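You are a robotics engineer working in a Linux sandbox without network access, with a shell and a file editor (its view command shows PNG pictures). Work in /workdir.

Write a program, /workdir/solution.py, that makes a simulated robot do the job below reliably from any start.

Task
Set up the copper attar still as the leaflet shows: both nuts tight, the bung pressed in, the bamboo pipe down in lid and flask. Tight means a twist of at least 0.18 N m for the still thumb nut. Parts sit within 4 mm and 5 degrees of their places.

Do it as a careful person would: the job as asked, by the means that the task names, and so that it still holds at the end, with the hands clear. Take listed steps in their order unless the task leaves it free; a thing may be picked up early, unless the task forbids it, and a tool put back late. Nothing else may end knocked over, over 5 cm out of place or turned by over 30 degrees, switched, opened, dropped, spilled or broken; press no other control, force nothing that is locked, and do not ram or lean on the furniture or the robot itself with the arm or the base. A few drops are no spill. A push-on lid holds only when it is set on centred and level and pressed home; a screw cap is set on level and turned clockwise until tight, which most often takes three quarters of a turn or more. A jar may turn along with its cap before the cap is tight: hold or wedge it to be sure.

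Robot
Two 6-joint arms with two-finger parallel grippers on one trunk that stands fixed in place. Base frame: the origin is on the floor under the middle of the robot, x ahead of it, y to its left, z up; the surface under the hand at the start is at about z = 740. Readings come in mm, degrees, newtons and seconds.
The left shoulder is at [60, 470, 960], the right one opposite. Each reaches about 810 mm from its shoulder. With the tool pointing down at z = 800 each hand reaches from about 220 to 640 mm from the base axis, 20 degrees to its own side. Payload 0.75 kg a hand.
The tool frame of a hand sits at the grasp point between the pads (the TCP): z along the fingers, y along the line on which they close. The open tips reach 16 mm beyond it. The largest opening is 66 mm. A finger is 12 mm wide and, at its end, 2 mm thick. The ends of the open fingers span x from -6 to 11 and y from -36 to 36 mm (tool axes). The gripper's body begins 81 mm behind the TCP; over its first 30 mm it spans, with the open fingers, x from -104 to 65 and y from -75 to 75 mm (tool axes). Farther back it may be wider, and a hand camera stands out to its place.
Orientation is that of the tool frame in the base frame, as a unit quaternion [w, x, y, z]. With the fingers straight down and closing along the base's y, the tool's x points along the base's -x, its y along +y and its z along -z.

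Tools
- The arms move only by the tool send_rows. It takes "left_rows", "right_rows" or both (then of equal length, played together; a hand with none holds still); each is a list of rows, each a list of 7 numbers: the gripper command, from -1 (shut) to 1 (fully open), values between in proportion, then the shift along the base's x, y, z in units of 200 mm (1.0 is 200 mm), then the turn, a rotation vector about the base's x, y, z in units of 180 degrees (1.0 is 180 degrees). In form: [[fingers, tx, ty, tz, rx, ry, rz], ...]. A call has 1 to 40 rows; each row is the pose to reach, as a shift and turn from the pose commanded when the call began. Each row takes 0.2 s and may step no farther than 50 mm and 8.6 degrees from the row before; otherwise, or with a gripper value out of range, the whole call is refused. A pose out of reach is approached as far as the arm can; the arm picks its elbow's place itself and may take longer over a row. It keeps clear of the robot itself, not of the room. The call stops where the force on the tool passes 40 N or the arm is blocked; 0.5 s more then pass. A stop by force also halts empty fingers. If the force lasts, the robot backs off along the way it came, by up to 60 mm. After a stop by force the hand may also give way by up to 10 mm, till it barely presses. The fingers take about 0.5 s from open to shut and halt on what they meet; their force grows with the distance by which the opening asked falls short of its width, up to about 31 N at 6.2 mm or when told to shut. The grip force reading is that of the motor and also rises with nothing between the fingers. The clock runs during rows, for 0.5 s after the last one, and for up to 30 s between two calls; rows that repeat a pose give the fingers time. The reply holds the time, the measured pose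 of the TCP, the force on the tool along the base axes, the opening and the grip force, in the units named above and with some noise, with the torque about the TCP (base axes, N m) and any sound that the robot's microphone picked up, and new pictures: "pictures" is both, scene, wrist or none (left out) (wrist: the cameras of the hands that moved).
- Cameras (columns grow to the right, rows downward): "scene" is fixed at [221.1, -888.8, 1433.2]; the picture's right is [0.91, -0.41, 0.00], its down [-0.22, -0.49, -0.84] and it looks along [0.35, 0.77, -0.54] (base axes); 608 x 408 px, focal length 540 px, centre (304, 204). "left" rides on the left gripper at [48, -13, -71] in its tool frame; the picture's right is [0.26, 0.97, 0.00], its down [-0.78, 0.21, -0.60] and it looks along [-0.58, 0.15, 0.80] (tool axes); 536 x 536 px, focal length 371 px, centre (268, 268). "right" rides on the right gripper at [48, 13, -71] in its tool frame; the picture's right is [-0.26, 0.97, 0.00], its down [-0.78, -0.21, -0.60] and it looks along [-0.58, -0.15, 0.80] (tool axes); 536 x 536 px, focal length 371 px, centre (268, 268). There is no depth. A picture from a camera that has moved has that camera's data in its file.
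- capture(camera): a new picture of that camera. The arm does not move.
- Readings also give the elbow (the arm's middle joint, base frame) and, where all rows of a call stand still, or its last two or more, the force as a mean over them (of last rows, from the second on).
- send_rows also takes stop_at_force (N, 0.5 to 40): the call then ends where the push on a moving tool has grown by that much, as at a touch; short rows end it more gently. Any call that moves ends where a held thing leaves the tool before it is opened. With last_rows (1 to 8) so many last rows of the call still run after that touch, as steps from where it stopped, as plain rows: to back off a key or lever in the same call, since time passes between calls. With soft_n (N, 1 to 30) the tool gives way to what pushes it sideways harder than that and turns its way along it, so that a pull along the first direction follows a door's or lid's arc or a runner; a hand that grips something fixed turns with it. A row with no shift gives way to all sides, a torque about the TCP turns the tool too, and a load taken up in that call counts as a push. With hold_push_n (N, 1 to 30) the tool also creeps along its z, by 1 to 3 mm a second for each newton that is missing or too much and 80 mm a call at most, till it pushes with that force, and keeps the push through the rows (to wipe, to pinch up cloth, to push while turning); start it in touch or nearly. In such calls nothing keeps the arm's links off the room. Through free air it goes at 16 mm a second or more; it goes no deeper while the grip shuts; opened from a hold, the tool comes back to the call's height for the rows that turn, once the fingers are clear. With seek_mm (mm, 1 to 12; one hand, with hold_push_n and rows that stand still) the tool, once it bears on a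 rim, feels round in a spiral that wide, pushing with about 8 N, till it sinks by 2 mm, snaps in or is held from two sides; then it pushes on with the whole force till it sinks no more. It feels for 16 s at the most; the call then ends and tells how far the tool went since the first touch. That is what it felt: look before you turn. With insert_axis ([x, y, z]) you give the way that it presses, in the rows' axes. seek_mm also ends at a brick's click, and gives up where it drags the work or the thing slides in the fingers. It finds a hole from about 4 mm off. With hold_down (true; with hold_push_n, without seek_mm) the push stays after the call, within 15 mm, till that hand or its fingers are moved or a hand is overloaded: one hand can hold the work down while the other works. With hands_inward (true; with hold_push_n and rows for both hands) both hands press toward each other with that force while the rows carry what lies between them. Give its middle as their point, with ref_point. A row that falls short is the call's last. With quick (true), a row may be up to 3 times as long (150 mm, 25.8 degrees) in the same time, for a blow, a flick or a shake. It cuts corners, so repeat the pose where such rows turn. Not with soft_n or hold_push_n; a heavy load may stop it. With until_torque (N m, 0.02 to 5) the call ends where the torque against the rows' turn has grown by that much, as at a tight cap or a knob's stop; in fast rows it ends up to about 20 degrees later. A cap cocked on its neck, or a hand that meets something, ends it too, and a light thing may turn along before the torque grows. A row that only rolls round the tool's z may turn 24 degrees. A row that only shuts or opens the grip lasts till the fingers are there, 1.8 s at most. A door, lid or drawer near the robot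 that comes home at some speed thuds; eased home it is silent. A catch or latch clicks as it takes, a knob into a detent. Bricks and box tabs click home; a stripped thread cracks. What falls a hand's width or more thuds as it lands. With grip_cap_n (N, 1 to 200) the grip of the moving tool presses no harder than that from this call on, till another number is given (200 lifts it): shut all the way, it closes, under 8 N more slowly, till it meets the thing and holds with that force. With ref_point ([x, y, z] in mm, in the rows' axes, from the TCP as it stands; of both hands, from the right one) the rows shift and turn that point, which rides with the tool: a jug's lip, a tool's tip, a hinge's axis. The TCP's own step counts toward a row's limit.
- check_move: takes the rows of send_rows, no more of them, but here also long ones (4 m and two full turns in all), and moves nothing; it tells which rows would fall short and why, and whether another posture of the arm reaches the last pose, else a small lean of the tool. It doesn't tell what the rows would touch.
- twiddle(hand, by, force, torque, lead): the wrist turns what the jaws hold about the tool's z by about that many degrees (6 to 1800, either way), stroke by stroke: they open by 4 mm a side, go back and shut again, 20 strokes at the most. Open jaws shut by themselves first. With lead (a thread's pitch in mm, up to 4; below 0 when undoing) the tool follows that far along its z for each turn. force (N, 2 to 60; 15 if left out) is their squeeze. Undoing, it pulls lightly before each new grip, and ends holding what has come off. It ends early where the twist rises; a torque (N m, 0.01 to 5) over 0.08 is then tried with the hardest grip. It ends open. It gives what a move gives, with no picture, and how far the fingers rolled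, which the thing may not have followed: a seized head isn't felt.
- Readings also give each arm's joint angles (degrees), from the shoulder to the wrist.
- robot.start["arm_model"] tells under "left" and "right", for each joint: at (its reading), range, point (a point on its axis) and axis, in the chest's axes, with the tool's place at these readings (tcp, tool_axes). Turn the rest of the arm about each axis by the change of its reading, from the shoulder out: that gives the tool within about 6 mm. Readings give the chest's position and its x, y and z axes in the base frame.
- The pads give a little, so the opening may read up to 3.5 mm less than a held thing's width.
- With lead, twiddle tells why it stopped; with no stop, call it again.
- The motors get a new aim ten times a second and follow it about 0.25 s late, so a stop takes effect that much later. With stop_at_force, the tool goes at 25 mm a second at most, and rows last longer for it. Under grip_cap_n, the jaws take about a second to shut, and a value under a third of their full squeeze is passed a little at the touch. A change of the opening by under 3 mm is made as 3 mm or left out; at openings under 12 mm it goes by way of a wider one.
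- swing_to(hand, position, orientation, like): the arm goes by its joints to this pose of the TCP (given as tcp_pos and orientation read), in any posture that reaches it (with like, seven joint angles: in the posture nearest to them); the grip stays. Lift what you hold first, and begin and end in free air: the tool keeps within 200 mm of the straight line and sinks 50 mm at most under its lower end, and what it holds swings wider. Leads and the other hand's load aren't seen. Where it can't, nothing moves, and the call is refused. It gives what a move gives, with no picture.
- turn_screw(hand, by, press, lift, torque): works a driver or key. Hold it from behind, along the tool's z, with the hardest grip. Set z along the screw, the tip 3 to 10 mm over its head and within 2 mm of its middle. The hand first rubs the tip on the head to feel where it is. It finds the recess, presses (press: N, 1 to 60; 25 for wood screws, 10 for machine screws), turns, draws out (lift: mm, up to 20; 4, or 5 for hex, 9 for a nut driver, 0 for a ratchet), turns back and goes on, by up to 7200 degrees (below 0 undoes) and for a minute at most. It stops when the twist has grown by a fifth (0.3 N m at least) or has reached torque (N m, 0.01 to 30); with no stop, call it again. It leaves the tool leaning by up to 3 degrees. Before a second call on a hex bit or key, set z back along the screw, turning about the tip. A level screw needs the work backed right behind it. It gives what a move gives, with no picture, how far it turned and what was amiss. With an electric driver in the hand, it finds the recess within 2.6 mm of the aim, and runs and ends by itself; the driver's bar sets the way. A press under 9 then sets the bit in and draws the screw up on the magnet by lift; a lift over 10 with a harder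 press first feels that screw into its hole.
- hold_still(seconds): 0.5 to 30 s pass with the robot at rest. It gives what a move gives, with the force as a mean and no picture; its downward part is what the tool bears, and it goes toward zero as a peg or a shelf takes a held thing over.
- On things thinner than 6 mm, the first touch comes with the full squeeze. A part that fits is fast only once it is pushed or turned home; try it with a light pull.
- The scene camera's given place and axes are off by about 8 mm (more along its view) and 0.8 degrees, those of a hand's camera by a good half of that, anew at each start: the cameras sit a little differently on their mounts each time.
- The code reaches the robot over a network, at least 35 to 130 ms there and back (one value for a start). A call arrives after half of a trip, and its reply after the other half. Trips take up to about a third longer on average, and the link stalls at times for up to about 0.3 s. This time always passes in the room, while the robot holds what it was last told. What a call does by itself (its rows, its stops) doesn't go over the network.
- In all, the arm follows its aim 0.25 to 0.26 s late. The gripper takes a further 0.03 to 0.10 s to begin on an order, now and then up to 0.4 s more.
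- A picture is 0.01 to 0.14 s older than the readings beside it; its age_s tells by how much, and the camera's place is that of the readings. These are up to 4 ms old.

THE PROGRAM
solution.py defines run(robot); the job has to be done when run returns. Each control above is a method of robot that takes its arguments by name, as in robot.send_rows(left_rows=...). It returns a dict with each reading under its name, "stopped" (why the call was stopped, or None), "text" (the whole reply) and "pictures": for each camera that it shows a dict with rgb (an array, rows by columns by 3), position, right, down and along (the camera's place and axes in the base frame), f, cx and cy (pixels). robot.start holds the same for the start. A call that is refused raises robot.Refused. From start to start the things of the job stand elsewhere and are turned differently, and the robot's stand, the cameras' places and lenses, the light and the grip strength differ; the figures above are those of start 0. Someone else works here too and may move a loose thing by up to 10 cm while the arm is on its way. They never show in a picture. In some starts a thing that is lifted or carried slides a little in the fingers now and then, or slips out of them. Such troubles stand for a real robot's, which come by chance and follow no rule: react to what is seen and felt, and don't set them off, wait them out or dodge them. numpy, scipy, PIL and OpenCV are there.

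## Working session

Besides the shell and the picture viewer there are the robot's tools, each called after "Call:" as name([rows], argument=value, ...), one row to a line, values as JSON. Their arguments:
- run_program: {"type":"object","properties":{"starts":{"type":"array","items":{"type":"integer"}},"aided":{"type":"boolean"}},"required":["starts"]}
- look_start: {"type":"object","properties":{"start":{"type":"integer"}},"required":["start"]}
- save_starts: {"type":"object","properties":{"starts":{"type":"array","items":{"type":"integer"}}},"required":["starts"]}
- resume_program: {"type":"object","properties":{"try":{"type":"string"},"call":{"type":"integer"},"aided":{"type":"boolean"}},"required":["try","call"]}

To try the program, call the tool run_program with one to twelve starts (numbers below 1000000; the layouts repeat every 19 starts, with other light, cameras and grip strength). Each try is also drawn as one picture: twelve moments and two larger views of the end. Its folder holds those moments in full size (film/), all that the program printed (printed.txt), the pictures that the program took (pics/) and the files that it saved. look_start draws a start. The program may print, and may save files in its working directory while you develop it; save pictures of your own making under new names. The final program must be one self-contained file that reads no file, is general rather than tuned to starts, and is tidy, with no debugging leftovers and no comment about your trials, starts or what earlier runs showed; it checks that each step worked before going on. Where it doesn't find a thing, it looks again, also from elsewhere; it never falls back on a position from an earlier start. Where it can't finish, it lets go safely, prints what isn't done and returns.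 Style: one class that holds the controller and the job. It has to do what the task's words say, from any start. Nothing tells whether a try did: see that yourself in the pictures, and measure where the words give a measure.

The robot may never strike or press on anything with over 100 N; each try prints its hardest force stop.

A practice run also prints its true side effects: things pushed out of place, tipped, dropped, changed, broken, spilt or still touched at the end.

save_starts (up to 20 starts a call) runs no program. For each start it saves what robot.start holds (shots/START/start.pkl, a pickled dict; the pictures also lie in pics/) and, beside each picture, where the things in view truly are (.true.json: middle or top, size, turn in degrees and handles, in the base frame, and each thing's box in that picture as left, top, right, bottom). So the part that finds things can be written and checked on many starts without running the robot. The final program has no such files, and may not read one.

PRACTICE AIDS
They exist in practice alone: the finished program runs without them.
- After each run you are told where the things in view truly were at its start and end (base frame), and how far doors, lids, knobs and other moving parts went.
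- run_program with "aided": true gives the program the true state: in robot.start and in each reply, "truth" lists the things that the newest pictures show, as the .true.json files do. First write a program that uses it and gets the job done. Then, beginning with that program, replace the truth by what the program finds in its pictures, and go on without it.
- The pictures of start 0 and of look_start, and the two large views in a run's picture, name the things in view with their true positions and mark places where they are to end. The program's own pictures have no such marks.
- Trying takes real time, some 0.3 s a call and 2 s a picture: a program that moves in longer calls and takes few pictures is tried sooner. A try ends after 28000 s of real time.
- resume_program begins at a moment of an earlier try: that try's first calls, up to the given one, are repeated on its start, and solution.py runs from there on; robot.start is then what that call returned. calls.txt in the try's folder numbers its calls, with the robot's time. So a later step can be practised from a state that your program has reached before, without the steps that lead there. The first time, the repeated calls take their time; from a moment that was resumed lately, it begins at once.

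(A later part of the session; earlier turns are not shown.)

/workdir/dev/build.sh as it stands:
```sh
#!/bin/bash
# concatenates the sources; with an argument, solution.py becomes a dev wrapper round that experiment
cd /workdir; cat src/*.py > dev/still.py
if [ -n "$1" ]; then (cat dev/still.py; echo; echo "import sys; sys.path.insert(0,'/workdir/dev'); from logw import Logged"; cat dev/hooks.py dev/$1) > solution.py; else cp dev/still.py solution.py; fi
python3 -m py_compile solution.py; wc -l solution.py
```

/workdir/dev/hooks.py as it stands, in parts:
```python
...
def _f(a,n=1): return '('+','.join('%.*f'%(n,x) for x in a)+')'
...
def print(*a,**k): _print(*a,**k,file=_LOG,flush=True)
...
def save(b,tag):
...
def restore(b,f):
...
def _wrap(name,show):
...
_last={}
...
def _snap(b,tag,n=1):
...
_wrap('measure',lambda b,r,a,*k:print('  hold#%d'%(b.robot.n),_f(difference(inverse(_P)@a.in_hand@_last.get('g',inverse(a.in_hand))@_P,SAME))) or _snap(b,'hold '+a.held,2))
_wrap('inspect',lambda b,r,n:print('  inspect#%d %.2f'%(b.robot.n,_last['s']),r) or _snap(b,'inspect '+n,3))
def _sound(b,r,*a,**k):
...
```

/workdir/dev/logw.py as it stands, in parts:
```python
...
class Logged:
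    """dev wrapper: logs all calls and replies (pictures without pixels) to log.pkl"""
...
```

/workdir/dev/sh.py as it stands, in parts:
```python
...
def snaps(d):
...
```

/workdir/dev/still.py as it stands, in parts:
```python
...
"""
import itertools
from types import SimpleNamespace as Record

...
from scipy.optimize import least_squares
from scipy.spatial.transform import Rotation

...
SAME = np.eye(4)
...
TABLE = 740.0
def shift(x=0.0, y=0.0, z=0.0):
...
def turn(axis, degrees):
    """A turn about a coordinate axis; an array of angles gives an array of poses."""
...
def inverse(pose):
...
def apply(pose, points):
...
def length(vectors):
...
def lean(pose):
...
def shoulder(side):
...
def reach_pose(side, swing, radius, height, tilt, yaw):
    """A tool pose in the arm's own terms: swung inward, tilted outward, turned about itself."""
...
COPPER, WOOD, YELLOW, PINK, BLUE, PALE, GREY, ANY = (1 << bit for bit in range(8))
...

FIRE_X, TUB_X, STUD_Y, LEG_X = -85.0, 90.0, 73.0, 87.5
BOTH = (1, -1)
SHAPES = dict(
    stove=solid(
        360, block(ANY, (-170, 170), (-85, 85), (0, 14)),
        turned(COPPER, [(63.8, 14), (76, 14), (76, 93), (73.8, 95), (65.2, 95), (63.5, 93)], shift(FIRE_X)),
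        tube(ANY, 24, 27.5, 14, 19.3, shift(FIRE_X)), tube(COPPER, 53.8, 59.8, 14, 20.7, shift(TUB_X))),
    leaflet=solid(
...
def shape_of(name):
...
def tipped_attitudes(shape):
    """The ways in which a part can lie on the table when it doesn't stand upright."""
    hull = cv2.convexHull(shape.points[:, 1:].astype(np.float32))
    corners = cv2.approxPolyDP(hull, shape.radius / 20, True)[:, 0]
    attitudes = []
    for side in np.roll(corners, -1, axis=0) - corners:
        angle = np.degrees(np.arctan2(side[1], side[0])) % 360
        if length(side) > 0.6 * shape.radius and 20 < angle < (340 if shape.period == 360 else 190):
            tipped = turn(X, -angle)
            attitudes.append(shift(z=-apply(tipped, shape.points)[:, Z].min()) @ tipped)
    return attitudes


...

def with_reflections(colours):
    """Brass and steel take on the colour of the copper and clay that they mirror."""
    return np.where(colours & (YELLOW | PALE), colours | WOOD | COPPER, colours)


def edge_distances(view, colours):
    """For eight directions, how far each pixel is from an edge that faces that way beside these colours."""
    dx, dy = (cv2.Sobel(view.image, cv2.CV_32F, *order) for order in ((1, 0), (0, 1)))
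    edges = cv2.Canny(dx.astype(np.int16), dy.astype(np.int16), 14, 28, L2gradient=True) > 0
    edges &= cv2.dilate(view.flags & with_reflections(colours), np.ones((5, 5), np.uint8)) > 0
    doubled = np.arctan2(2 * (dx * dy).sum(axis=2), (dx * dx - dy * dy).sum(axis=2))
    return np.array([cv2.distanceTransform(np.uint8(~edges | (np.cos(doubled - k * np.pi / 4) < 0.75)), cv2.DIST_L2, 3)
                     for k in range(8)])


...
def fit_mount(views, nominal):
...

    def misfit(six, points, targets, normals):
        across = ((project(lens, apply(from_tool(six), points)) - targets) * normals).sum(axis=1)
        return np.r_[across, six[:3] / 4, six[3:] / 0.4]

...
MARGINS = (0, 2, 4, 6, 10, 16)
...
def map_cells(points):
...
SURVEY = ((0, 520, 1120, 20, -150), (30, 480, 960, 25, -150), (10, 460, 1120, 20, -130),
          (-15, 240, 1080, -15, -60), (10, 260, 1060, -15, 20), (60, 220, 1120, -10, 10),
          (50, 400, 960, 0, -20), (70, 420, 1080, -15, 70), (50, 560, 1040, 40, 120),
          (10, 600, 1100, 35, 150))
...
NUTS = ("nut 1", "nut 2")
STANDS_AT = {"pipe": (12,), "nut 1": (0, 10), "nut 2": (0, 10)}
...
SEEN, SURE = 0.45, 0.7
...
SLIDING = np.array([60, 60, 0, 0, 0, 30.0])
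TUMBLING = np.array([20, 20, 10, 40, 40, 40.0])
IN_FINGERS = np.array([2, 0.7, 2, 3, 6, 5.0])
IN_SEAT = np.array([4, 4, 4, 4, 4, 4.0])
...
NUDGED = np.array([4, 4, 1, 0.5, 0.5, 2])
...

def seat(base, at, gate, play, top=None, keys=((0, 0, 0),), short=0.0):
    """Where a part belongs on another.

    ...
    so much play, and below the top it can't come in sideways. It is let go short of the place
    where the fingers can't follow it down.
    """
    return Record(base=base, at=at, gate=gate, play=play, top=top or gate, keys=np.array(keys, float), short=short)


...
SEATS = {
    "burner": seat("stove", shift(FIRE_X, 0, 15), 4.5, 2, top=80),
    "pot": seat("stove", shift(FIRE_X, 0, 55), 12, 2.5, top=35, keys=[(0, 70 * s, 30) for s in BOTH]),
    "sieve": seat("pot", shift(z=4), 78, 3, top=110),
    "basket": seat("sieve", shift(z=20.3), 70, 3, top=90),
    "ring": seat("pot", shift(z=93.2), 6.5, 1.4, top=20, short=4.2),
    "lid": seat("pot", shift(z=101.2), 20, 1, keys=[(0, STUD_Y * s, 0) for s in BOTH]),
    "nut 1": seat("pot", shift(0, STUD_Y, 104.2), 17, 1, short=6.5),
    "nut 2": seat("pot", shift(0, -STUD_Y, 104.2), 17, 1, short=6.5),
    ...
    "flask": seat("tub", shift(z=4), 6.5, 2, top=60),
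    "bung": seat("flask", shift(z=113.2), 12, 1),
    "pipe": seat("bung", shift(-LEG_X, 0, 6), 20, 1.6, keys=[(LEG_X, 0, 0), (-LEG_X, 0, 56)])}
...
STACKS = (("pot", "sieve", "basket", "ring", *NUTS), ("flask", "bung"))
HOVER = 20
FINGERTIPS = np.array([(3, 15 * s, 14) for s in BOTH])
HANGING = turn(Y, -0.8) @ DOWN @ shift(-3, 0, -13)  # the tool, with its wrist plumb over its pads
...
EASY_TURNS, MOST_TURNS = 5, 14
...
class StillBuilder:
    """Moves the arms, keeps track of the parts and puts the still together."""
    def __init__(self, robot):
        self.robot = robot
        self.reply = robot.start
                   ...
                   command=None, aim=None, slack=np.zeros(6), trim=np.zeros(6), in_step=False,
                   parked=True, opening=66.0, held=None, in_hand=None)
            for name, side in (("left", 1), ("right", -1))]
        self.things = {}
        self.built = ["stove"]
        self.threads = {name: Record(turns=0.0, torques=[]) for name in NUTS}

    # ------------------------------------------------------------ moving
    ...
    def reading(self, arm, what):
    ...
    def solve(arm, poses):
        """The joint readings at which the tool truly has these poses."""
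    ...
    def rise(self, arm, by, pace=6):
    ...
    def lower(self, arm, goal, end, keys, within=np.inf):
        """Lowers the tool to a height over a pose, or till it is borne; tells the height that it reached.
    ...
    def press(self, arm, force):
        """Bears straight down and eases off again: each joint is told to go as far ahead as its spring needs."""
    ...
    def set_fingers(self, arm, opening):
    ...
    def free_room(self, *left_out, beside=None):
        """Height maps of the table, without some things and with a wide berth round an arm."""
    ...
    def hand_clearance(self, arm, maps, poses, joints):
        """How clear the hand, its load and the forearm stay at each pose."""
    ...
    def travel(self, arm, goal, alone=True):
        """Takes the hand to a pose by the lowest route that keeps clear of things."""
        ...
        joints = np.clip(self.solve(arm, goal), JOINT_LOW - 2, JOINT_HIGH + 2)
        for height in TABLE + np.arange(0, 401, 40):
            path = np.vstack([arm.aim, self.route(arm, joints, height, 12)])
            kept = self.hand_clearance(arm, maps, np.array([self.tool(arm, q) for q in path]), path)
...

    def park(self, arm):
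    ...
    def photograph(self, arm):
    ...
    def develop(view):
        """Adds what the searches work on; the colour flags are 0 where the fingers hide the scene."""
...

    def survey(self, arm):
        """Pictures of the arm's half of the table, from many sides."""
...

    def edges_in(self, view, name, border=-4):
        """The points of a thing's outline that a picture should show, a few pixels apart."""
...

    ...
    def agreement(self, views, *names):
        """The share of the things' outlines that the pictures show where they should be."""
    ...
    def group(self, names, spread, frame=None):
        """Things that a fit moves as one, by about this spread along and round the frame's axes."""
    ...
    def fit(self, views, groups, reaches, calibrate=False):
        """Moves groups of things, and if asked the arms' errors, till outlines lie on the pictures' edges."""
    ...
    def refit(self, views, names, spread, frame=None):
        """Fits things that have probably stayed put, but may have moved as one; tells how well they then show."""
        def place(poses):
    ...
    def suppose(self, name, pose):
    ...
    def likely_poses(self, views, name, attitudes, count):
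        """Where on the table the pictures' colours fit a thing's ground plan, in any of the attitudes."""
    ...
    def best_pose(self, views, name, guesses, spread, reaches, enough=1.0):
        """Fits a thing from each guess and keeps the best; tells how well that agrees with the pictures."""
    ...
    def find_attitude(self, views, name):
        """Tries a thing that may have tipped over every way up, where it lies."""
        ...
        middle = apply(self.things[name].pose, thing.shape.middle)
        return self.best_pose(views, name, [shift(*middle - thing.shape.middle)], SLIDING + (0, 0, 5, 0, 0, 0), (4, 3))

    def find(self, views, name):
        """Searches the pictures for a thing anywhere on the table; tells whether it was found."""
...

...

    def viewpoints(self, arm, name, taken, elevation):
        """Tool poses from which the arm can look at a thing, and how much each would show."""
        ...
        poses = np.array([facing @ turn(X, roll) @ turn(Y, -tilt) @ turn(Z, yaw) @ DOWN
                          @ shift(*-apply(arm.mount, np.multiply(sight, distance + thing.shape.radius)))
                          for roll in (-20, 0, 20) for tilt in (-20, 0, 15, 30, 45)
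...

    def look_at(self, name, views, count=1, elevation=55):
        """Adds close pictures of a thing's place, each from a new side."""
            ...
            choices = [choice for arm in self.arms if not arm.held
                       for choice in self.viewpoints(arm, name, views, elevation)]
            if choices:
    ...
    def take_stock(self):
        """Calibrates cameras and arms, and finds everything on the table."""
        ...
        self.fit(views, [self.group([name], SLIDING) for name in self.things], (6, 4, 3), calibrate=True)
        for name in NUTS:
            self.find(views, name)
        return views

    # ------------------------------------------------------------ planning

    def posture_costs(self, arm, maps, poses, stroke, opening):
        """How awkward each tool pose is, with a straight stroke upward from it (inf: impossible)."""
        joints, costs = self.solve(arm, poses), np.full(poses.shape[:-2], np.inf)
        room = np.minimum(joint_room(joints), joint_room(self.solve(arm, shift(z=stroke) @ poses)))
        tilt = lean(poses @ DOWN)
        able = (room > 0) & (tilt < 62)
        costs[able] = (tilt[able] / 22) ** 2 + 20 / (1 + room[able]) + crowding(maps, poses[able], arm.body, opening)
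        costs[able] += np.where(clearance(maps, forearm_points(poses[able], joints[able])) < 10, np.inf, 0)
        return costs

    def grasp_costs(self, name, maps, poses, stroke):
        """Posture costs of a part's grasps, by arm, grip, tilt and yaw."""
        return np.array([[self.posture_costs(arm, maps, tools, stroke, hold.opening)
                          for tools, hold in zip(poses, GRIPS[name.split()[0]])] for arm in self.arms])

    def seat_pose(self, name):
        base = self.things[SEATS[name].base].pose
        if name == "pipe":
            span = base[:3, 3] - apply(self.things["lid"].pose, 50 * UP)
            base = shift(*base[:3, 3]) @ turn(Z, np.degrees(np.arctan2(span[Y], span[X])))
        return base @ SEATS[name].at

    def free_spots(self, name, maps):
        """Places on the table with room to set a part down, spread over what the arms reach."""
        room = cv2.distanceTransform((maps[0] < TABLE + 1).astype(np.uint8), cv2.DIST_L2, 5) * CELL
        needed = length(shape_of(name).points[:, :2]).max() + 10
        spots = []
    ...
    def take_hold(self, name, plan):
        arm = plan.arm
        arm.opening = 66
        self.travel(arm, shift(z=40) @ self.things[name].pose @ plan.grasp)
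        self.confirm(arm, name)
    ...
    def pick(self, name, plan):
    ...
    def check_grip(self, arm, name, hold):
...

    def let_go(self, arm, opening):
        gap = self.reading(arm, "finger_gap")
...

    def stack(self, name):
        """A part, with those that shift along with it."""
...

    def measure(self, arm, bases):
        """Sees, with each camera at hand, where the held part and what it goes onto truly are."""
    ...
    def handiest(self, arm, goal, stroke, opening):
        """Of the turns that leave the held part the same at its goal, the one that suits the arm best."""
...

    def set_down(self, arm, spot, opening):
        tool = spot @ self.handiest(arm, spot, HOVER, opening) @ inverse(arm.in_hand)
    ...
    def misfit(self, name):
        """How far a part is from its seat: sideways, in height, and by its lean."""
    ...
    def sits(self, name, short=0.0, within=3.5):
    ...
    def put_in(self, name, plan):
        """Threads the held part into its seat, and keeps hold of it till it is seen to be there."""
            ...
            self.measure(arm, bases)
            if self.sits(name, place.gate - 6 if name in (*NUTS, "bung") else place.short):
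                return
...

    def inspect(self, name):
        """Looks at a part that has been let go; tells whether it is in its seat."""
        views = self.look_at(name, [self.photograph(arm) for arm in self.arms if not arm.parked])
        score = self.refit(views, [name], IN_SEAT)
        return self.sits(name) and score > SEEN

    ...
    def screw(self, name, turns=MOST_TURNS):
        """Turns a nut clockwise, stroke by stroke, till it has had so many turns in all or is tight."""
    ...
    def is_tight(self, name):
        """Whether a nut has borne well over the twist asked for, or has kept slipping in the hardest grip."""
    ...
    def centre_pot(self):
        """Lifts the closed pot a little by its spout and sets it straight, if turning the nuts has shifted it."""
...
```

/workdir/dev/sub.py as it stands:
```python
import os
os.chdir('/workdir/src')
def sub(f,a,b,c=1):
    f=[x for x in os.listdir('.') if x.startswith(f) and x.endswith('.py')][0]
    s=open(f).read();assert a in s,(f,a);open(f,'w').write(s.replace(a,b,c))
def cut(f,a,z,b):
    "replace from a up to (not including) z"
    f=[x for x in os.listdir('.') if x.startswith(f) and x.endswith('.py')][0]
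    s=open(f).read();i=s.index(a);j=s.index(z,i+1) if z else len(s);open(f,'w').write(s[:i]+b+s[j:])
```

```bash
cd /workdir/dev; cat > e1.py <<'EOF'
from sub import *
sub('f_','opening=66.0, held=None, in_hand=None)','opening=66.0, held=None, in_hand=None, plan=None)')
sub('f_','''        for height in TABLE + np.arange(0, 401, 40):
''','''        hanging = self.tool(arm)[Z, 3] - self.things[arm.held].pose[Z, 3] if arm.held else 0
        lowest = CRUISING + hanging if length((goal - self.tool(arm))[:2, 3]) > 60 else TABLE
        for height in np.arange(lowest, TABLE + 420, 40):
''')
sub('e_','HOVER = 20\n','HOVER, CRUISING = 20, TABLE + 155\nATTEMPTS = 6\n')
cut('g_','    def survey(','    def edges_in','''    def survey(self, arm, aside=0):
        """Pictures of the arm's half of the table, from many sides."""
        views = []
        for swing, *place in SURVEY:
            pose = reach_pose(arm.side, swing + aside, *place)[None]
            if self.hand_clearance(arm, self.free_room(), pose, self.solve(arm, pose))[0] == MARGINS[-1]:
                arm.opening = 66
                self.travel(arm, pose[0])
                views.append(self.photograph(arm))
        return views

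''')
cut('g_','    def find(self','    def viewpoints','''    def find(self, views, name, fallen=False):
        """Searches the pictures for a thing anywhere on the table; tells whether it was found."""
        self.things.pop(name, None)
        heights, shape, results = self.free_room()[0], shape_of(name), [(0.0, SAME)]

        def places(attitudes, count):
            poses = self.likely_poses(views, name, attitudes, 30)
            clouds = (apply(pose, shape.points) for pose in poses)
            return [pose for pose, cloud in zip(poses, clouds)
                    if (cloud[:, Z] < heights[map_cells(cloud)] - 2).mean() < 0.3][:count]

        def attempt(guesses, spread, reaches):
            for guess in guesses:
                if results[-1][0] <= SURE:
                    score = self.best_pose(views, name, [guess], spread, reaches)
                    if name in NUTS and score > 0.2:
                        score = self.find_attitude(views, name)
                    results.append((score, self.things[name].pose))

        flips = turn(Z, [0, 180] if shape.period == 360 else [0])
        standing = places([shift(z=z) for z in STANDS_AT.get(name, (0,))], 4 if name in NUTS else 8)
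        attempt([pose @ flip for pose in standing for flip in flips], SLIDING + PERCHED * (name in NUTS), (8, 4))
        for height in (0, PLATE) if fallen and results[-1][0] <= SURE else ():
            attempt(places([shift(z=height) @ pose for pose in (SAME, *tipped_attitudes(shape))], 4), TUMBLING, (30, 12, 7, 4))
        score, pose = max(results, key=lambda result: result[0])
        self.suppose(name, pose)
        if score < SEEN:
            del self.things[name]
        return score >= SEEN

''')
sub('g_','SLIDING + (0, 0, 5, 0, 0, 0)','SLIDING + PERCHED')
sub('e_','TUMBLING = ','PERCHED = np.array([0, 0, 5, 0, 0, 0.0])\nTUMBLING = ')
sub('b_','FIRE_X, TUB_X, STUD_Y, LEG_X = -85.0, 90.0, 73.0, 87.5','PLATE, FIRE_X, TUB_X, STUD_Y, LEG_X = 14.0, -85.0, 90.0, 73.0, 87.5')
sub('b_','''            attitudes.append(shift(z=-apply(tipped, shape.points)[:, Z].min()) @ tipped)
''','''            headings = turn(Z, [0] if shape.period == 360 else [0, 180] if shape.period else np.arange(0, 360, 15))
            attitudes += list(shift(z=-apply(tipped, shape.points)[:, Z].min()) @ headings @ tipped)
''')
sub('g_','''        for name in NUTS:
            self.find(views, name)
        return views
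''','''        for name in NUTS:
            self.find(views, name)
        missing = [name for name in ("stove", *SEATS) if name not in self.things]
        if missing:
            views += [view for arm in self.arms for view in self.survey(arm, 14)]
            for name in missing:
                self.find(views, name, fallen=name in SEATS)
        if "stove" not in self.things:
            raise RuntimeError("the stove isn't to be seen")
        return views

    def look_closely(self, name):
        """Checks a thing's pose from two sides; tells whether it is there."""
        views = self.look_at(name, [], 2, 40)
        if name in NUTS and not self.near_seat(name):
            return self.find_attitude(views, name) > SEEN + 0.1
        return self.refit(views, [name], IN_SEAT) > SEEN + 0.1

    def locate(self, name):
        """Finds a part again: where it was last, then round about, then on the whole table."""
        if name in self.things:
            if self.look_closely(name):
                return
            if self.find(self.look_at(name, [], 3, 70, 150), name, fallen=True) and self.look_closely(name):
                return
        self.searches += 1
        views = [view for arm in self.arms for view in self.survey(arm, 17 * self.searches % 29 - 10)]
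        if not (self.find(views, name, fallen=True) and self.look_closely(name)):
            self.things.pop(name, None)
            raise RuntimeError(f"the {name} isn't to be seen")

''')
sub('g_','def viewpoints(self, arm, name, taken, elevation):','def viewpoints(self, arm, name, taken, elevation, farther):')
sub('g_','np.multiply(sight, distance + thing.shape.radius)','np.multiply(sight, distance + farther + thing.shape.radius)')
sub('g_','def look_at(self, name, views, count=1, elevation=55):','def look_at(self, name, views, count=1, elevation=55, farther=0):')
sub('g_','self.viewpoints(arm, name, views, elevation)','self.viewpoints(arm, name, views, elevation, farther)')
sub('h_','''        arm = plan.arm
        arm.opening = 66
''','''        arm = plan.arm
        arm.plan, arm.opening = plan, 66
''')
cut('h_','    def let_go','    def stack','''    def let_go(self, arm, opening=0.0):
        gap = self.reading(arm, "finger_gap")
        arm.held = None
        self.set_fingers(arm, gap + 4)
        self.set_fingers(arm, max(opening, gap + 10))
        self.rise(arm, 50)

''')
cut('h_','    def set_down','    def misfit','''    def set_down(self, arm, spot):
        name, opening = arm.held, arm.plan.hold.opening
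        spot = spot @ self.handiest(arm, spot, HOVER, opening)
        tool = spot @ inverse(arm.in_hand)
        self.travel(arm, shift(z=HOVER + 10) @ tool)
        self.check_grip(arm, name, arm.plan.hold)
        self.lower(arm, tool, 3, FINGERTIPS, 3)
        self.lower(arm, tool, -5, FINGERTIPS)
        self.let_go(arm, opening)
        self.things[name].pose = spot

    def near_seat(self, name):
        return SEATS[name].base in self.built and self.misfit(name)[0] < 6 and self.misfit(name)[1] < SEATS[name].gate - 2

''')
open('i_class_job.py','w').write('''    # ------------------------------------------------------------ the job

    def move_aside(self, name, plan):
        self.pick(name, plan)
        self.measure(plan.arm, [])
        self.set_down(plan.arm, plan.spot)

    def uncover(self, name):
        """Takes away any loose nut that lies on a part or leans against it."""
        def cloud(of):
            return apply(self.things[of].pose, shape_of(of).points[::2])

        for nut in NUTS:
            if nut in self.things and nut not in (name, *self.built) and cdist(cloud(nut), cloud(name)).min() < 3:
                self.locate(nut)
                if cdist(cloud(nut), cloud(name)).min() < 3:
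                    self.move_aside(nut, self.plan(nut, aside=True))

    def install(self, name, again):
        """Takes a part from wherever it is to its seat, by way of the other hand if need be."""
        if again or name not in self.things or name in NUTS:
            self.locate(name)
        if not self.sits(name, SEATS[name].proud):
            self.uncover(name)
            plan = self.plan(name)
            for _ in range(3):
                if plan.spot is not None:
                    self.move_aside(name, plan)
                    plan = self.plan(name)
            self.pick(name, plan)
            self.put_in(name, plan)
            self.let_go(plan.arm, plan.hold.opening)
            if not self.inspect(name, SEATS[name].proud):
                raise RuntimeError(f"the {name} hasn't stayed in its seat")
        self.built.append(name)

    def clamp(self, name, again):
        """Runs the handier nut almost down, so that the lid stays level, and then tightens both."""
        if again:
            self.centre_pot()
        near, far = sorted(NUTS, key=lambda nut: self.things[nut].pose[X, 3])
        for nut, turns in ((near, EASY_TURNS), (far, MOST_TURNS), (near, MOST_TURNS)):
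            if self.threads[nut].turns < turns and not self.is_tight(nut):
                self.screw(nut, turns)
        self.centre_pot()
        for nut in NUTS:
            if not (self.is_tight(nut) and self.sits(nut) and self.sits(name)):
                self.threads[nut].turns = EASY_TURNS
                del self.threads[nut].torques[-8:]
                raise RuntimeError(f"the {nut} isn't down and tight")

    def press_home(self, name, again):
        """Presses the bung into the flask till its head lies on the neck."""
        if again:
            self.locate(name)
        plan = self.plan(name)
        self.take_hold(name, plan)
        self.press(plan.arm, 30)
        self.let_go(plan.arm, plan.hold.opening)
        if not self.inspect(name, -1):
            raise RuntimeError(f"the {name} isn't right in")

    def free_hands(self):
        """Leaves what is held in its seat or on the table, and draws the hands back."""
        for arm in self.arms:
            name = arm.held
            if name and self.reading(arm, "finger_gap") > arm.plan.hold.width - 6 and name not in self.built \\
                    and not self.near_seat(name):
                maps = self.free_room(name)
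                spots = sorted(self.free_spots(name, maps),
                               key=lambda spot: abs(length((spot[:3, 3] - shoulder(arm.side))[:2]) - 400))
                for arm.in_hand, spot in itertools.product((arm.in_hand, inverse(arm.plan.grasp)), spots):
                    with contextlib.suppress(RuntimeError):
                        if arm.held:
                            self.set_down(arm, spot)
            if arm.held or not arm.parked and arm.opening < 66:
                self.let_go(arm)

    def persist(self, step, name):
        """Does a step, and begins it afresh where it goes wrong; tells whether it got done."""
        for attempt in range(ATTEMPTS):
            try:
                step(name, attempt > 0)
                return True
            except (RuntimeError, self.robot.Refused) as trouble:
                print(f"Setback: {trouble}.")
                with contextlib.suppress(RuntimeError, self.robot.Refused):
                    self.free_hands()
        return False

    def run(self):
        steps = [(self.get_ready, "parts")]
        for name in SEATS:
            steps.append((self.install, name))
            steps += [(self.clamp, "lid")] * (name == NUTS[-1]) + [(self.press_home, name)] * (name == "bung")
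        while steps and self.persist(*steps[0]):
            del steps[0]
        for arm in self.arms * 2:
            with contextlib.suppress(RuntimeError, self.robot.Refused):
                self.park(arm)
        undone = ", ".join(f"{step.__name__.replace('_', ' ')} {name}" for step, name in steps)
        print(f"Not done: {undone}." if steps else "The still is set up.")

    def get_ready(self, name, again):
        self.take_stock()

''')
sub('a_','import itertools\n','import contextlib\nimport itertools\n')
sub('a_','from scipy.spatial.transform','from scipy.spatial.distance import cdist\nfrom scipy.spatial.transform')
sub('h_','def inspect(self, name):','def inspect(self, name, proud):')
sub('h_','return self.sits(name) and score > SEEN','return self.sits(name, proud) and score > SEEN')
sub('h_','self.sits(name, place.gate - 6 if name in (*NUTS, "bung") else place.short)','self.sits(name, max(place.proud, place.short))')
sub('e_','short=0.0):\n    """Where a part belongs','short=0.0, proud=0.0):\n    """Where a part belongs')
sub('e_',"""    where the fingers can't follow it down.
""","""    where the fingers can't follow it down, and may stand proud till it is screwed or pressed home.
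""")
sub('e_','keys=np.array(keys, float), short=short)','keys=np.array(keys, float),\n                  short=short, proud=proud)')
sub('e_','17, 1, short=6.5)','17, 1, short=6.5, proud=9)',2)
sub('e_','shift(z=113.2), 12, 1)','shift(z=113.2), 12, 1, proud=6)')
EOF
python3 e1.py; cat >> hooks.py <<'EOF'
_persist=StillBuilder.persist
_skip=[None]
def _p(b,step,name):
    tag=step.__name__[:5]+'_'+name
    if _skip[0] and _skip[0]!=tag: return True
    _skip[0]=None
    save(b,tag);r=_persist(b,step,name)
    if name=='parts': print({n:_f(t.pose[:3,3],0) for n,t in b.things.items() if n in NUTS},[n for n in SHAPES if n not in b.things])
    return r
StillBuilder.persist=_p
_wrap('find',lambda b,r,v,n,**k:k and print('  find',n,r,_f(b.things[n].pose[:3,3]) if r else '','lean %d'%lean(b.things[n].pose) if r else ''))
_wrap('look_closely',lambda b,r,n:print('  close#%d'%b.robot.n,n,r,'%.2f'%_last['s']) or _snap(b,'close '+n,2))
def resume(robot,d,tag,state=None):
    b=StillBuilder(Logged(robot));restore(b,'/workdir/runs/%s/state_%s.pkl'%(d,state or tag));_skip[0]=tag;return b
EOF
cat > x_all.py <<'EOF'
def run(robot):
    StillBuilder(Logged(robot)).run()
EOF
cat > x_r.py <<'EOF'
def run(robot):
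    b=resume(robot,'031_start0','insta_tub','centred');b.run()
EOF
./build.sh x_r.py
```

```text
1872 solution.py
```

Call:
resume_program(try="031_start0", call=1045, aided=true)

```text
start 0: the program crashed; ended at 2116 s after 54 calls; force stops 0; side effects: none; picture: runs/032_start0/film.png
truly, at the start (base frame, mm): clay stove middle [548.0, 5.0, 787.0], turned -93.0 degrees; spirit burner middle [315.0, 437.0, 757.0], turned -21.0 degrees; still pot middle [592.0, 264.0, 800.0], turned -90.0 degrees; steam sieve middle [640.0, 437.0, 785.0], turned 104.0 degrees; petal basket middle [467.0, 431.0, 770.0], turned -102.0 degrees; sealing ring middle [360.0, 85.0, 744.0], turned -90.0 degrees; still lid middle [355.0, 260.0, 766.0], turned -5.0 degrees; cooling tub middle [542.0, -304.0, 772.0], turned -97.0 degrees; receiver flask middle [711.0, -442.0, 802.0], turned -157.0 degrees; bamboo pipe middle [424.0, -362.0, 811.0], turned -87.0 degrees; still thumb nut middle [387.0, -152.0, 748.0], turned 92.0 degrees; still thumb nut middle [366.0, -94.0, 748.0], turned 32.0 degrees; cork bung middle [392.0, -216.0, 752.0], turned -98.0 degrees; nut holder middle [342.0, -46.0, 750.0], turned -105.0 degrees; pipe holder middle [424.0, -362.0, 782.0], turned -87.0 degrees
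truly, at the end (base frame, mm): clay stove middle [548.0, 5.0, 787.0], turned -93.0 degrees; still pot middle [554.0, 90.0, 855.0], turned -95.0 degrees; still lid middle [552.0, 89.0, 923.0], turned 86.0 degrees; cooling tub middle [544.0, -84.0, 787.0], turned -103.0 degrees; receiver flask middle [711.0, -442.0, 802.0], turned -157.0 degrees; bamboo pipe middle [424.0, -362.0, 811.0], turned -87.0 degrees; still thumb nut middle [481.0, 96.0, 908.0], turned -146.0 degrees; cork bung middle [392.0, -216.0, 752.0], turned -98.0 degrees; leaflet middle [816.0, -60.0, 873.0], turned -81.0 degrees; pipe holder middle [424.0, -362.0, 782.0], turned -87.0 degrees; nut holder middle [342.0, -46.0, 750.0], turned -105.0 degrees
Traceback (most recent call last):
  File "solution.py", line 1872, in run
    b=resume(robot,'031_start0','insta_tub','centred');b.run()
                                                       ~~~~~^^
  File "solution.py", line 1792, in run
    while steps and self.persist(*steps[0]):
                    ~~~~~~~~~~~~^^^^^^^^^^^
  File "solution.py", line 1863, in _p
    save(b,tag);r=_persist(b,step,name)
                  ~~~~~~~~^^^^^^^^^^^^^
  File "solution.py", line 1779, in persist
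    step(name, attempt > 0)
    ~~~~^^^^^^^^^^^^^^^^^^^
  File "solution.py", line 1729, in install
    if not self.inspect(name, SEATS[name].proud):
           ~~~~~~~~~~~~^^^^^^^^^^^^^^^^^^^^^^^^^
  File "solution.py", line 1833, in g
    show(self,r,*a,**k);return r
    ~~~~^^^^^^^^^^^^^^^
TypeError: <lambda>() takes 3 positional arguments but 4 were given
```

```bash
cd /workdir; cut -c1-400 runs/032_start0/dev.txt | head -90
```

```text
== saved insta_tub call 0 t=2007 cpu 0
  misfit 219.8 z-14.7 t0.1
 plan tub right cost 3.8 tilt 16 w 3.2 at (544,-298,740) lean 0 
Setback: the tub isn't where it was.
  tub [0.03, 0.09, 0.77]  close#9 tub True 0.83
  misfit 285.3 z-14.8 t0.2
 plan tub right cost 4.7 tilt 17 w 3.2 at (552,-363,740) lean 0 
  confirm#12 0.91 32.9/2.4 17.0/2.0!1 9.8/0.5 7.5/1.2!1 4.4/1.9!1 |  confirm#18 0.88 1.8/2.4!3 1.3/0.1!3 1.0/1.3!2 -1.2/0.5 |  gap 1.2
  stove [0.9, 0.87]  tub [0.54, 0.73]  hold#32 (-4.4,0.5,-0.9,-0.2,0.3,-6.8)
 15.3/2.4 12.3/0.7 9.1/1.6 8.7/1.7 9.3/0.9 | 5.6/1.9!2 2.1/1.1!4 1.3/0.7!3 0.1/0.8!2 |  stove [0.9, 0.89]  tub [0.71, 0.69]  hold#43 (-4.3,0.5,-0.9,-0.3,0.2,-7.3)
  misfit 0.6 z0.0 t0.2
  tub [0.74, 0.72]  misfit 0.5 z0.2 t0.1
```

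```bash
cd /workdir/dev; sed -i "s/_wrap('inspect',lambda b,r,n:/_wrap('inspect',lambda b,r,n,*a:/" hooks.py; ./build.sh x_r.py
```

```text
1872 solution.py
```

Call:
resume_program(try="031_start0", call=1045, aided=true)

```text
start 0: the program crashed; ended at 2250 s after 126 calls; force stops 0; side effects: none; picture: runs/033_start0/film.png
truly, at the start (base frame, mm): clay stove middle [548.0, 5.0, 787.0], turned -93.0 degrees; spirit burner middle [315.0, 437.0, 757.0], turned -21.0 degrees; still pot middle [592.0, 264.0, 800.0], turned -90.0 degrees; steam sieve middle [640.0, 437.0, 785.0], turned 104.0 degrees; petal basket middle [467.0, 431.0, 770.0], turned -102.0 degrees; sealing ring middle [360.0, 85.0, 744.0], turned -90.0 degrees; still lid middle [355.0, 260.0, 766.0], turned -5.0 degrees; cooling tub middle [542.0, -304.0, 772.0], turned -97.0 degrees; receiver flask middle [711.0, -442.0, 802.0], turned -157.0 degrees; bamboo pipe middle [424.0, -362.0, 811.0], turned -87.0 degrees; still thumb nut middle [387.0, -152.0, 748.0], turned 92.0 degrees; still thumb nut middle [366.0, -94.0, 748.0], turned 32.0 degrees; cork bung middle [392.0, -216.0, 752.0], turned -98.0 degrees; nut holder middle [342.0, -46.0, 750.0], turned -105.0 degrees; pipe holder middle [424.0, -362.0, 782.0], turned -87.0 degrees
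truly, at the end (base frame, mm): clay stove middle [548.0, 5.0, 787.0], turned -93.0 degrees; still pot middle [554.0, 90.0, 855.0], turned -95.0 degrees; steam sieve middle [558.0, 83.0, 844.0], turned 36.0 degrees; petal basket middle [557.0, 82.0, 850.0], turned 116.0 degrees; sealing ring middle [554.0, 89.0, 893.0], turned -131.0 degrees; still lid middle [552.0, 89.0, 923.0], turned 86.0 degrees; cooling tub middle [544.0, -83.0, 787.0], turned -119.0 degrees; receiver flask middle [545.0, -82.0, 821.0], turned -120.0 degrees; bamboo pipe middle [424.0, -362.0, 811.0], turned -87.0 degrees; still thumb nut middle [481.0, 96.0, 908.0], turned -146.0 degrees; still thumb nut middle [626.0, 83.0, 908.0], turned 39.0 degrees; cork bung middle [392.0, -216.0, 752.0], turned -98.0 degrees; leaflet middle [816.0, -60.0, 873.0], turned -81.0 degrees; pipe holder middle [424.0, -362.0, 782.0], turned -87.0 degrees; nut holder middle [342.0, -46.0, 750.0], turned -105.0 degrees
Traceback (most recent call last):
  File "solution.py", line 1872, in run
    b=resume(robot,'031_start0','insta_tub','centred');b.run()
                                                       ~~~~~^^
  File "solution.py", line 1792, in run
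    while steps and self.persist(*steps[0]):
                    ~~~~~~~~~~~~^^^^^^^^^^^
  File "solution.py", line 1863, in _p
    save(b,tag);r=_persist(b,step,name)
                  ~~~~~~~~^^^^^^^^^^^^^
  File "solution.py", line 1779, in persist
    step(name, attempt > 0)
    ~~~~^^^^^^^^^^^^^^^^^^^
  File "solution.py", line 1718, in install
    self.locate(name)
    ~~~~~~~~~~~^^^^^^
  File "solution.py", line 1378, in locate
    self.searches += 1
    ^^^^^^^^^^^^^
AttributeError: 'StillBuilder' object has no attribute 'searches'
```

```bash
cd /workdir; cut -c1-400 runs/033_start0/dev.txt | tail -n +14 | head -90
```

```text
  inspect#60 0.83 True

== saved insta_flask call 60 t=2112 cpu 15
  misfit 396.2 z-18.5 t0.1
 plan flask right cost 5.1 tilt 26 w 29.5 at (715,-435,740) lean 0 
  confirm#64 0.67 36.4/4.1!11 19.3/1.7!4 11.1/0.9!6 7.7/0.2!1 4.6/0.5!5 |  confirm#70 0.47 1.0/1.8 0.0/0.4!3 |  gap 29.8
  tub [0.92, 0.9]  flask [0.53, 0.52, 0.49]  hold#82 (0.6,-0.1,-1.2,0.1,-0.4,0.1)
 76.5/2.0 75.0/1.2 72.3/1.5 49.3/1.4 33.3/0.9 19.2/0.4 12.9/0.5 10.0/0.6 9.6/0.6 | 3.7/1.5 2.1/1.6 0.1/1.5 0.3/2.0 0.2/2.1 -0.0/1.1 |  tub [0.92, 0.9]  flask [0.39, 0.35, 0.31]  hold#99 (0.5,-0.1,-1.5,-0.1,-0.6,0.5)
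  misfit 2.0 z0.3 t0.6
  flask [0.35, 0.33, 0.3]  misfit 2.6 z0.6 t0.6
  inspect#109 0.36 False
Setback: the flask hasn't stayed in its seat.
  flask [0.32, 0.32, 0.3]  close#114 flask False 0.36
  find flask False  
```

```bash
cd /workdir/dev; SC=1.1 C=3 python3 sh.py 033_start0 64 70 98 99 109 114
```

```text
(no output)
```

View /workdir/v/m.png

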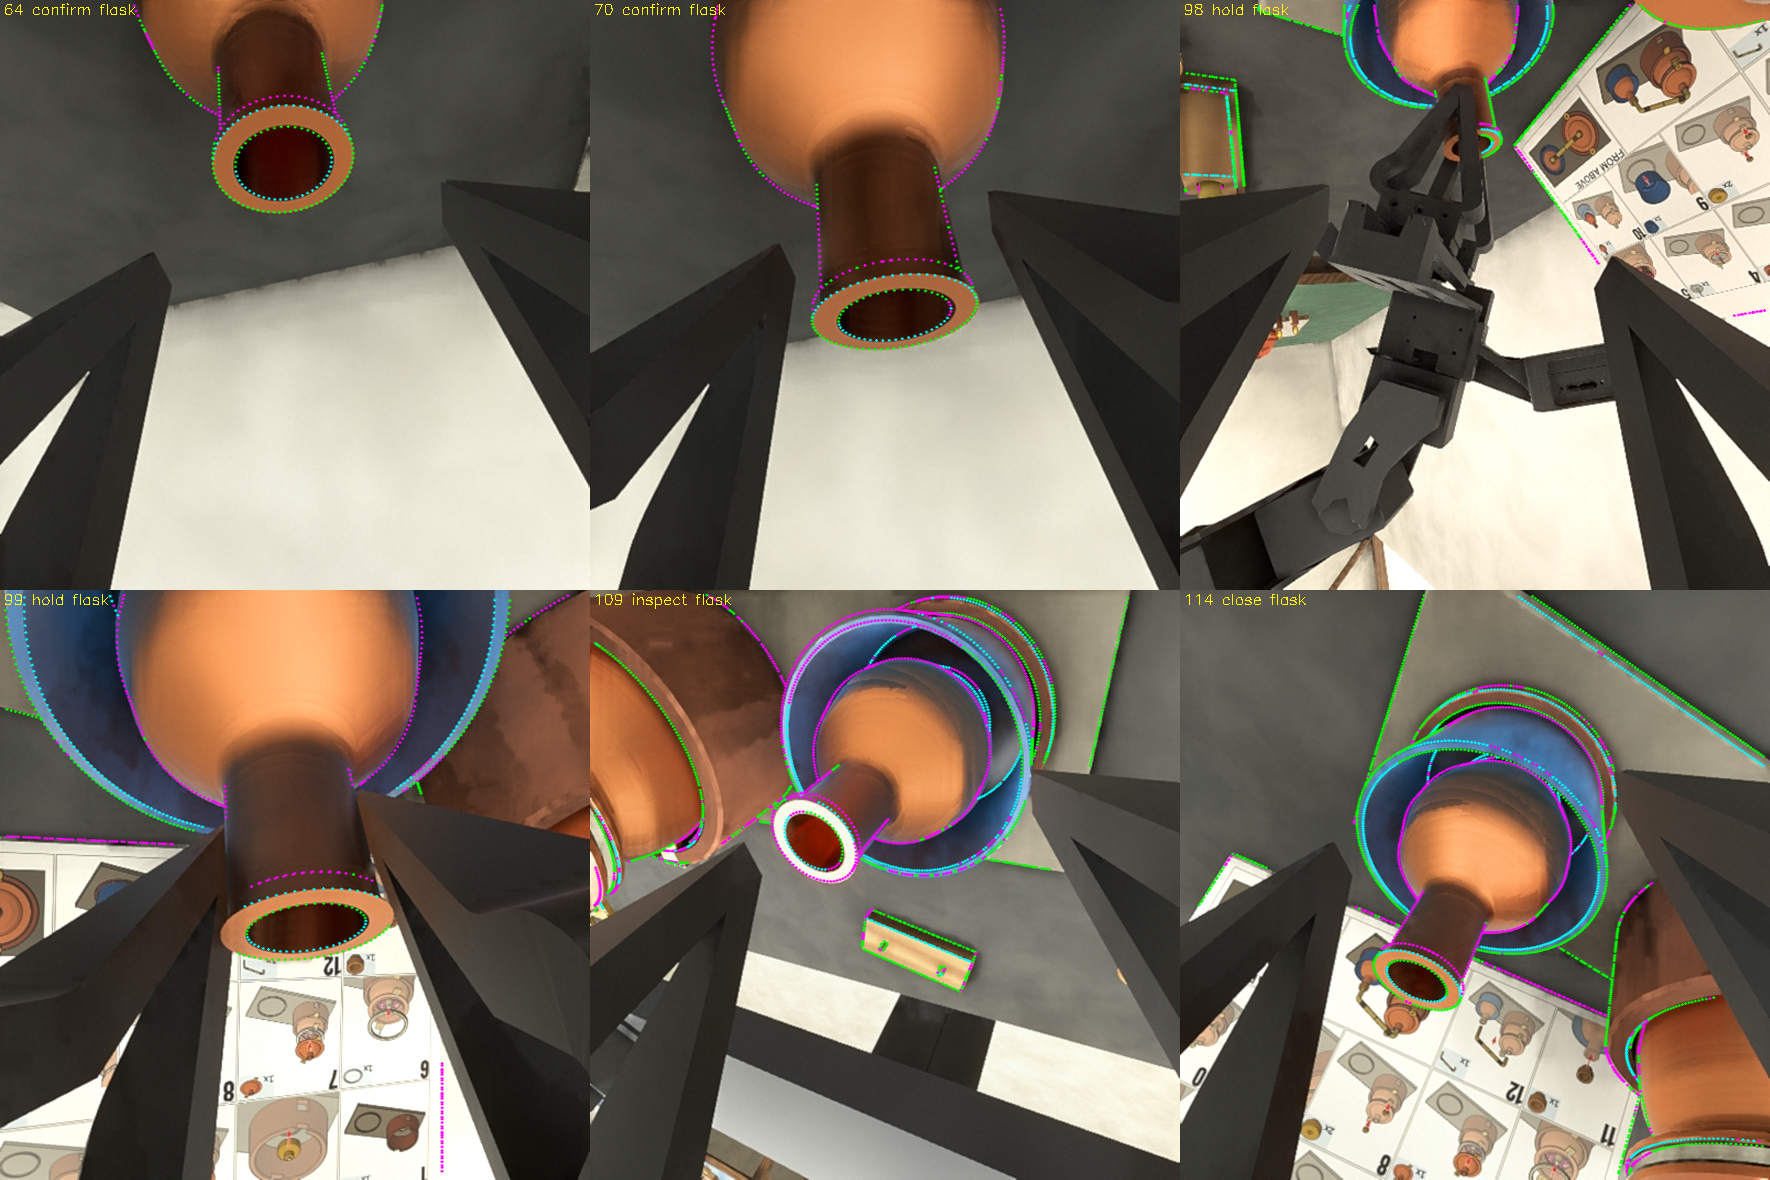

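```bash
cd /workdir/dev; cat > t1.py <<'EOF'
from sh import *
import still
old=still.with_reflections
def new(c): return np.where(c==COPPER,ANY,old(c)).astype(np.uint8)
for d,name,calls in (('033_start0','flask',(64,70,98,99,109,114)),('031_start0','pot',(4,43)),('031_start0','lid',(4,43)),('018_start0','pot',None)):
    S=snaps(d)
    for c in calls or [k for k in S if S[k][1].tag.endswith('lid')][:8]:
        b,v=S[max(k for k in S if k<=c)];b.develop(v);o=[];p=b.things[name].pose
        for f in (old,new):
            still.with_reflections=f;b.things[name].pose=p;b.fit([v],[b.group([name],IN_SEAT*.3)],(4,3));s=b.agreement([v],name);q=b.things[name].pose;w=[]
            for k in range(8):
                b.things[name].pose=shift(*turn(Z,45*k)[:3,0]*25)@p;b.fit([v],[b.group([name],SLIDING)],(8,4));w.append(b.agreement([v],name))
            o.append('%.2f wrong %.2f'%(s,max(w)))
        print(name,c,o)
EOF
OMP_NUM_THREADS=1 python3 t1.py
```

```text
flask 64 ['0.71 wrong 0.17', '0.82 wrong 0.19']
flask 70 ['0.51 wrong 0.14', '0.86 wrong 0.16']
flask 98 ['0.47 wrong 0.28', '0.92 wrong 0.40']
flask 99 ['0.04 wrong 0.33', '0.11 wrong 0.87']
flask 109 ['0.14 wrong 0.24', '0.91 wrong 0.34']
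flask 114 ['0.29 wrong 0.34', '0.91 wrong 0.43']
pot 4 ['0.94 wrong 0.36', '0.95 wrong 0.39']
pot 43 ['0.70 wrong 0.35', '0.79 wrong 0.38']
lid 4 ['0.79 wrong 0.24', '0.91 wrong 0.38']
lid 43 ['0.71 wrong 0.24', '0.91 wrong 0.32']
pot 146 ['0.00 wrong 0.00', '0.00 wrong 0.00']
pot 152 ['0.00 wrong 0.00', '0.00 wrong 0.00']
pot 166 ['0.00 wrong 0.28', '0.00 wrong 0.28']
pot 167 ['0.20 wrong 0.79', '0.37 wrong 0.83']
pot 172 ['0.00 wrong 0.22', '0.00 wrong 0.21']
pot 173 ['0.20 wrong 0.77', '0.33 wrong 0.80']
pot 197 ['0.00 wrong 0.34', '0.00 wrong 0.34']
pot 198 ['0.21 wrong 0.75', '0.33 wrong 0.81']
```

```bash
cd /workdir/dev; cat > e1.py <<'EOF'
from sub import *
cut('c_','def with_reflections','def edge_distances','''def with_reflections(colours):
    """Brass and steel take on the colour of the copper and clay beside them; copper mirrors anything at its rim."""
    return np.select([colours == COPPER, colours & (YELLOW | PALE) > 0], [colours | ANY, colours | WOOD | COPPER], colours)


''')
sub('f_','''        self.built = ["stove"]
''','''        self.built = ["stove"]
        self.searches = 0
''')
sub('h_','''        score = self.refit(views, [name], IN_SEAT)
''','''        self.refit(views, self.stack(SEATS[name].base, name), NUDGED)
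        score = self.refit(views, [name], IN_SEAT)
''')
cut('h_','    def stack(','    def measure','''    def stack(self, name, without=None):
        """A part, with those that shift along with it."""
        mates = [part for stack in STACKS if name in stack for part in stack]
        return [name] + [part for part in mates if part in self.built and part not in (name, without)]

''')
EOF
python3 e1.py; cat > x_r.py <<'EOF'
def run(robot):
    b=resume(robot,'033_start0','insta_flask');b.run()
EOF
./build.sh x_r.py
```

```text
1875 solution.py
```

Call:
resume_program(try="033_start0", call=1105, aided=true)

```text
start 0: the program ran to its end; ended at 3133 s after 471 calls; force stops 0; side effects: st pipe on the floor; picture: runs/034_start0/film.png
truly, at the start (base frame, mm): clay stove middle [548.0, 5.0, 787.0], turned -93.0 degrees; spirit burner middle [315.0, 437.0, 757.0], turned -21.0 degrees; still pot middle [592.0, 264.0, 800.0], turned -90.0 degrees; steam sieve middle [640.0, 437.0, 785.0], turned 104.0 degrees; petal basket middle [467.0, 431.0, 770.0], turned -102.0 degrees; sealing ring middle [360.0, 85.0, 744.0], turned -90.0 degrees; still lid middle [355.0, 260.0, 766.0], turned -5.0 degrees; cooling tub middle [542.0, -304.0, 772.0], turned -97.0 degrees; receiver flask middle [711.0, -442.0, 802.0], turned -157.0 degrees; bamboo pipe middle [424.0, -362.0, 811.0], turned -87.0 degrees; still thumb nut middle [387.0, -152.0, 748.0], turned 92.0 degrees; still thumb nut middle [366.0, -94.0, 748.0], turned 32.0 degrees; cork bung middle [392.0, -216.0, 752.0], turned -98.0 degrees; nut holder middle [342.0, -46.0, 750.0], turned -105.0 degrees; pipe holder middle [424.0, -362.0, 782.0], turned -87.0 degrees
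truly, at the end (base frame, mm): clay stove middle [548.0, 5.0, 787.0], turned -93.0 degrees; still pot middle [554.0, 90.0, 855.0], turned -95.0 degrees; petal basket middle [557.0, 82.0, 850.0], turned 116.0 degrees; still lid middle [552.0, 89.0, 923.0], turned 86.0 degrees; cooling tub middle [544.0, -83.0, 787.0], turned -119.0 degrees; receiver flask middle [544.0, -83.0, 821.0], turned -121.0 degrees; still thumb nut middle [481.0, 96.0, 908.0], turned -146.0 degrees; still thumb nut middle [626.0, 83.0, 908.0], turned 39.0 degrees; cork bung middle [544.0, -83.0, 884.0], turned -11.0 degrees; pipe holder middle [424.0, -362.0, 782.0], turned -87.0 degrees
```

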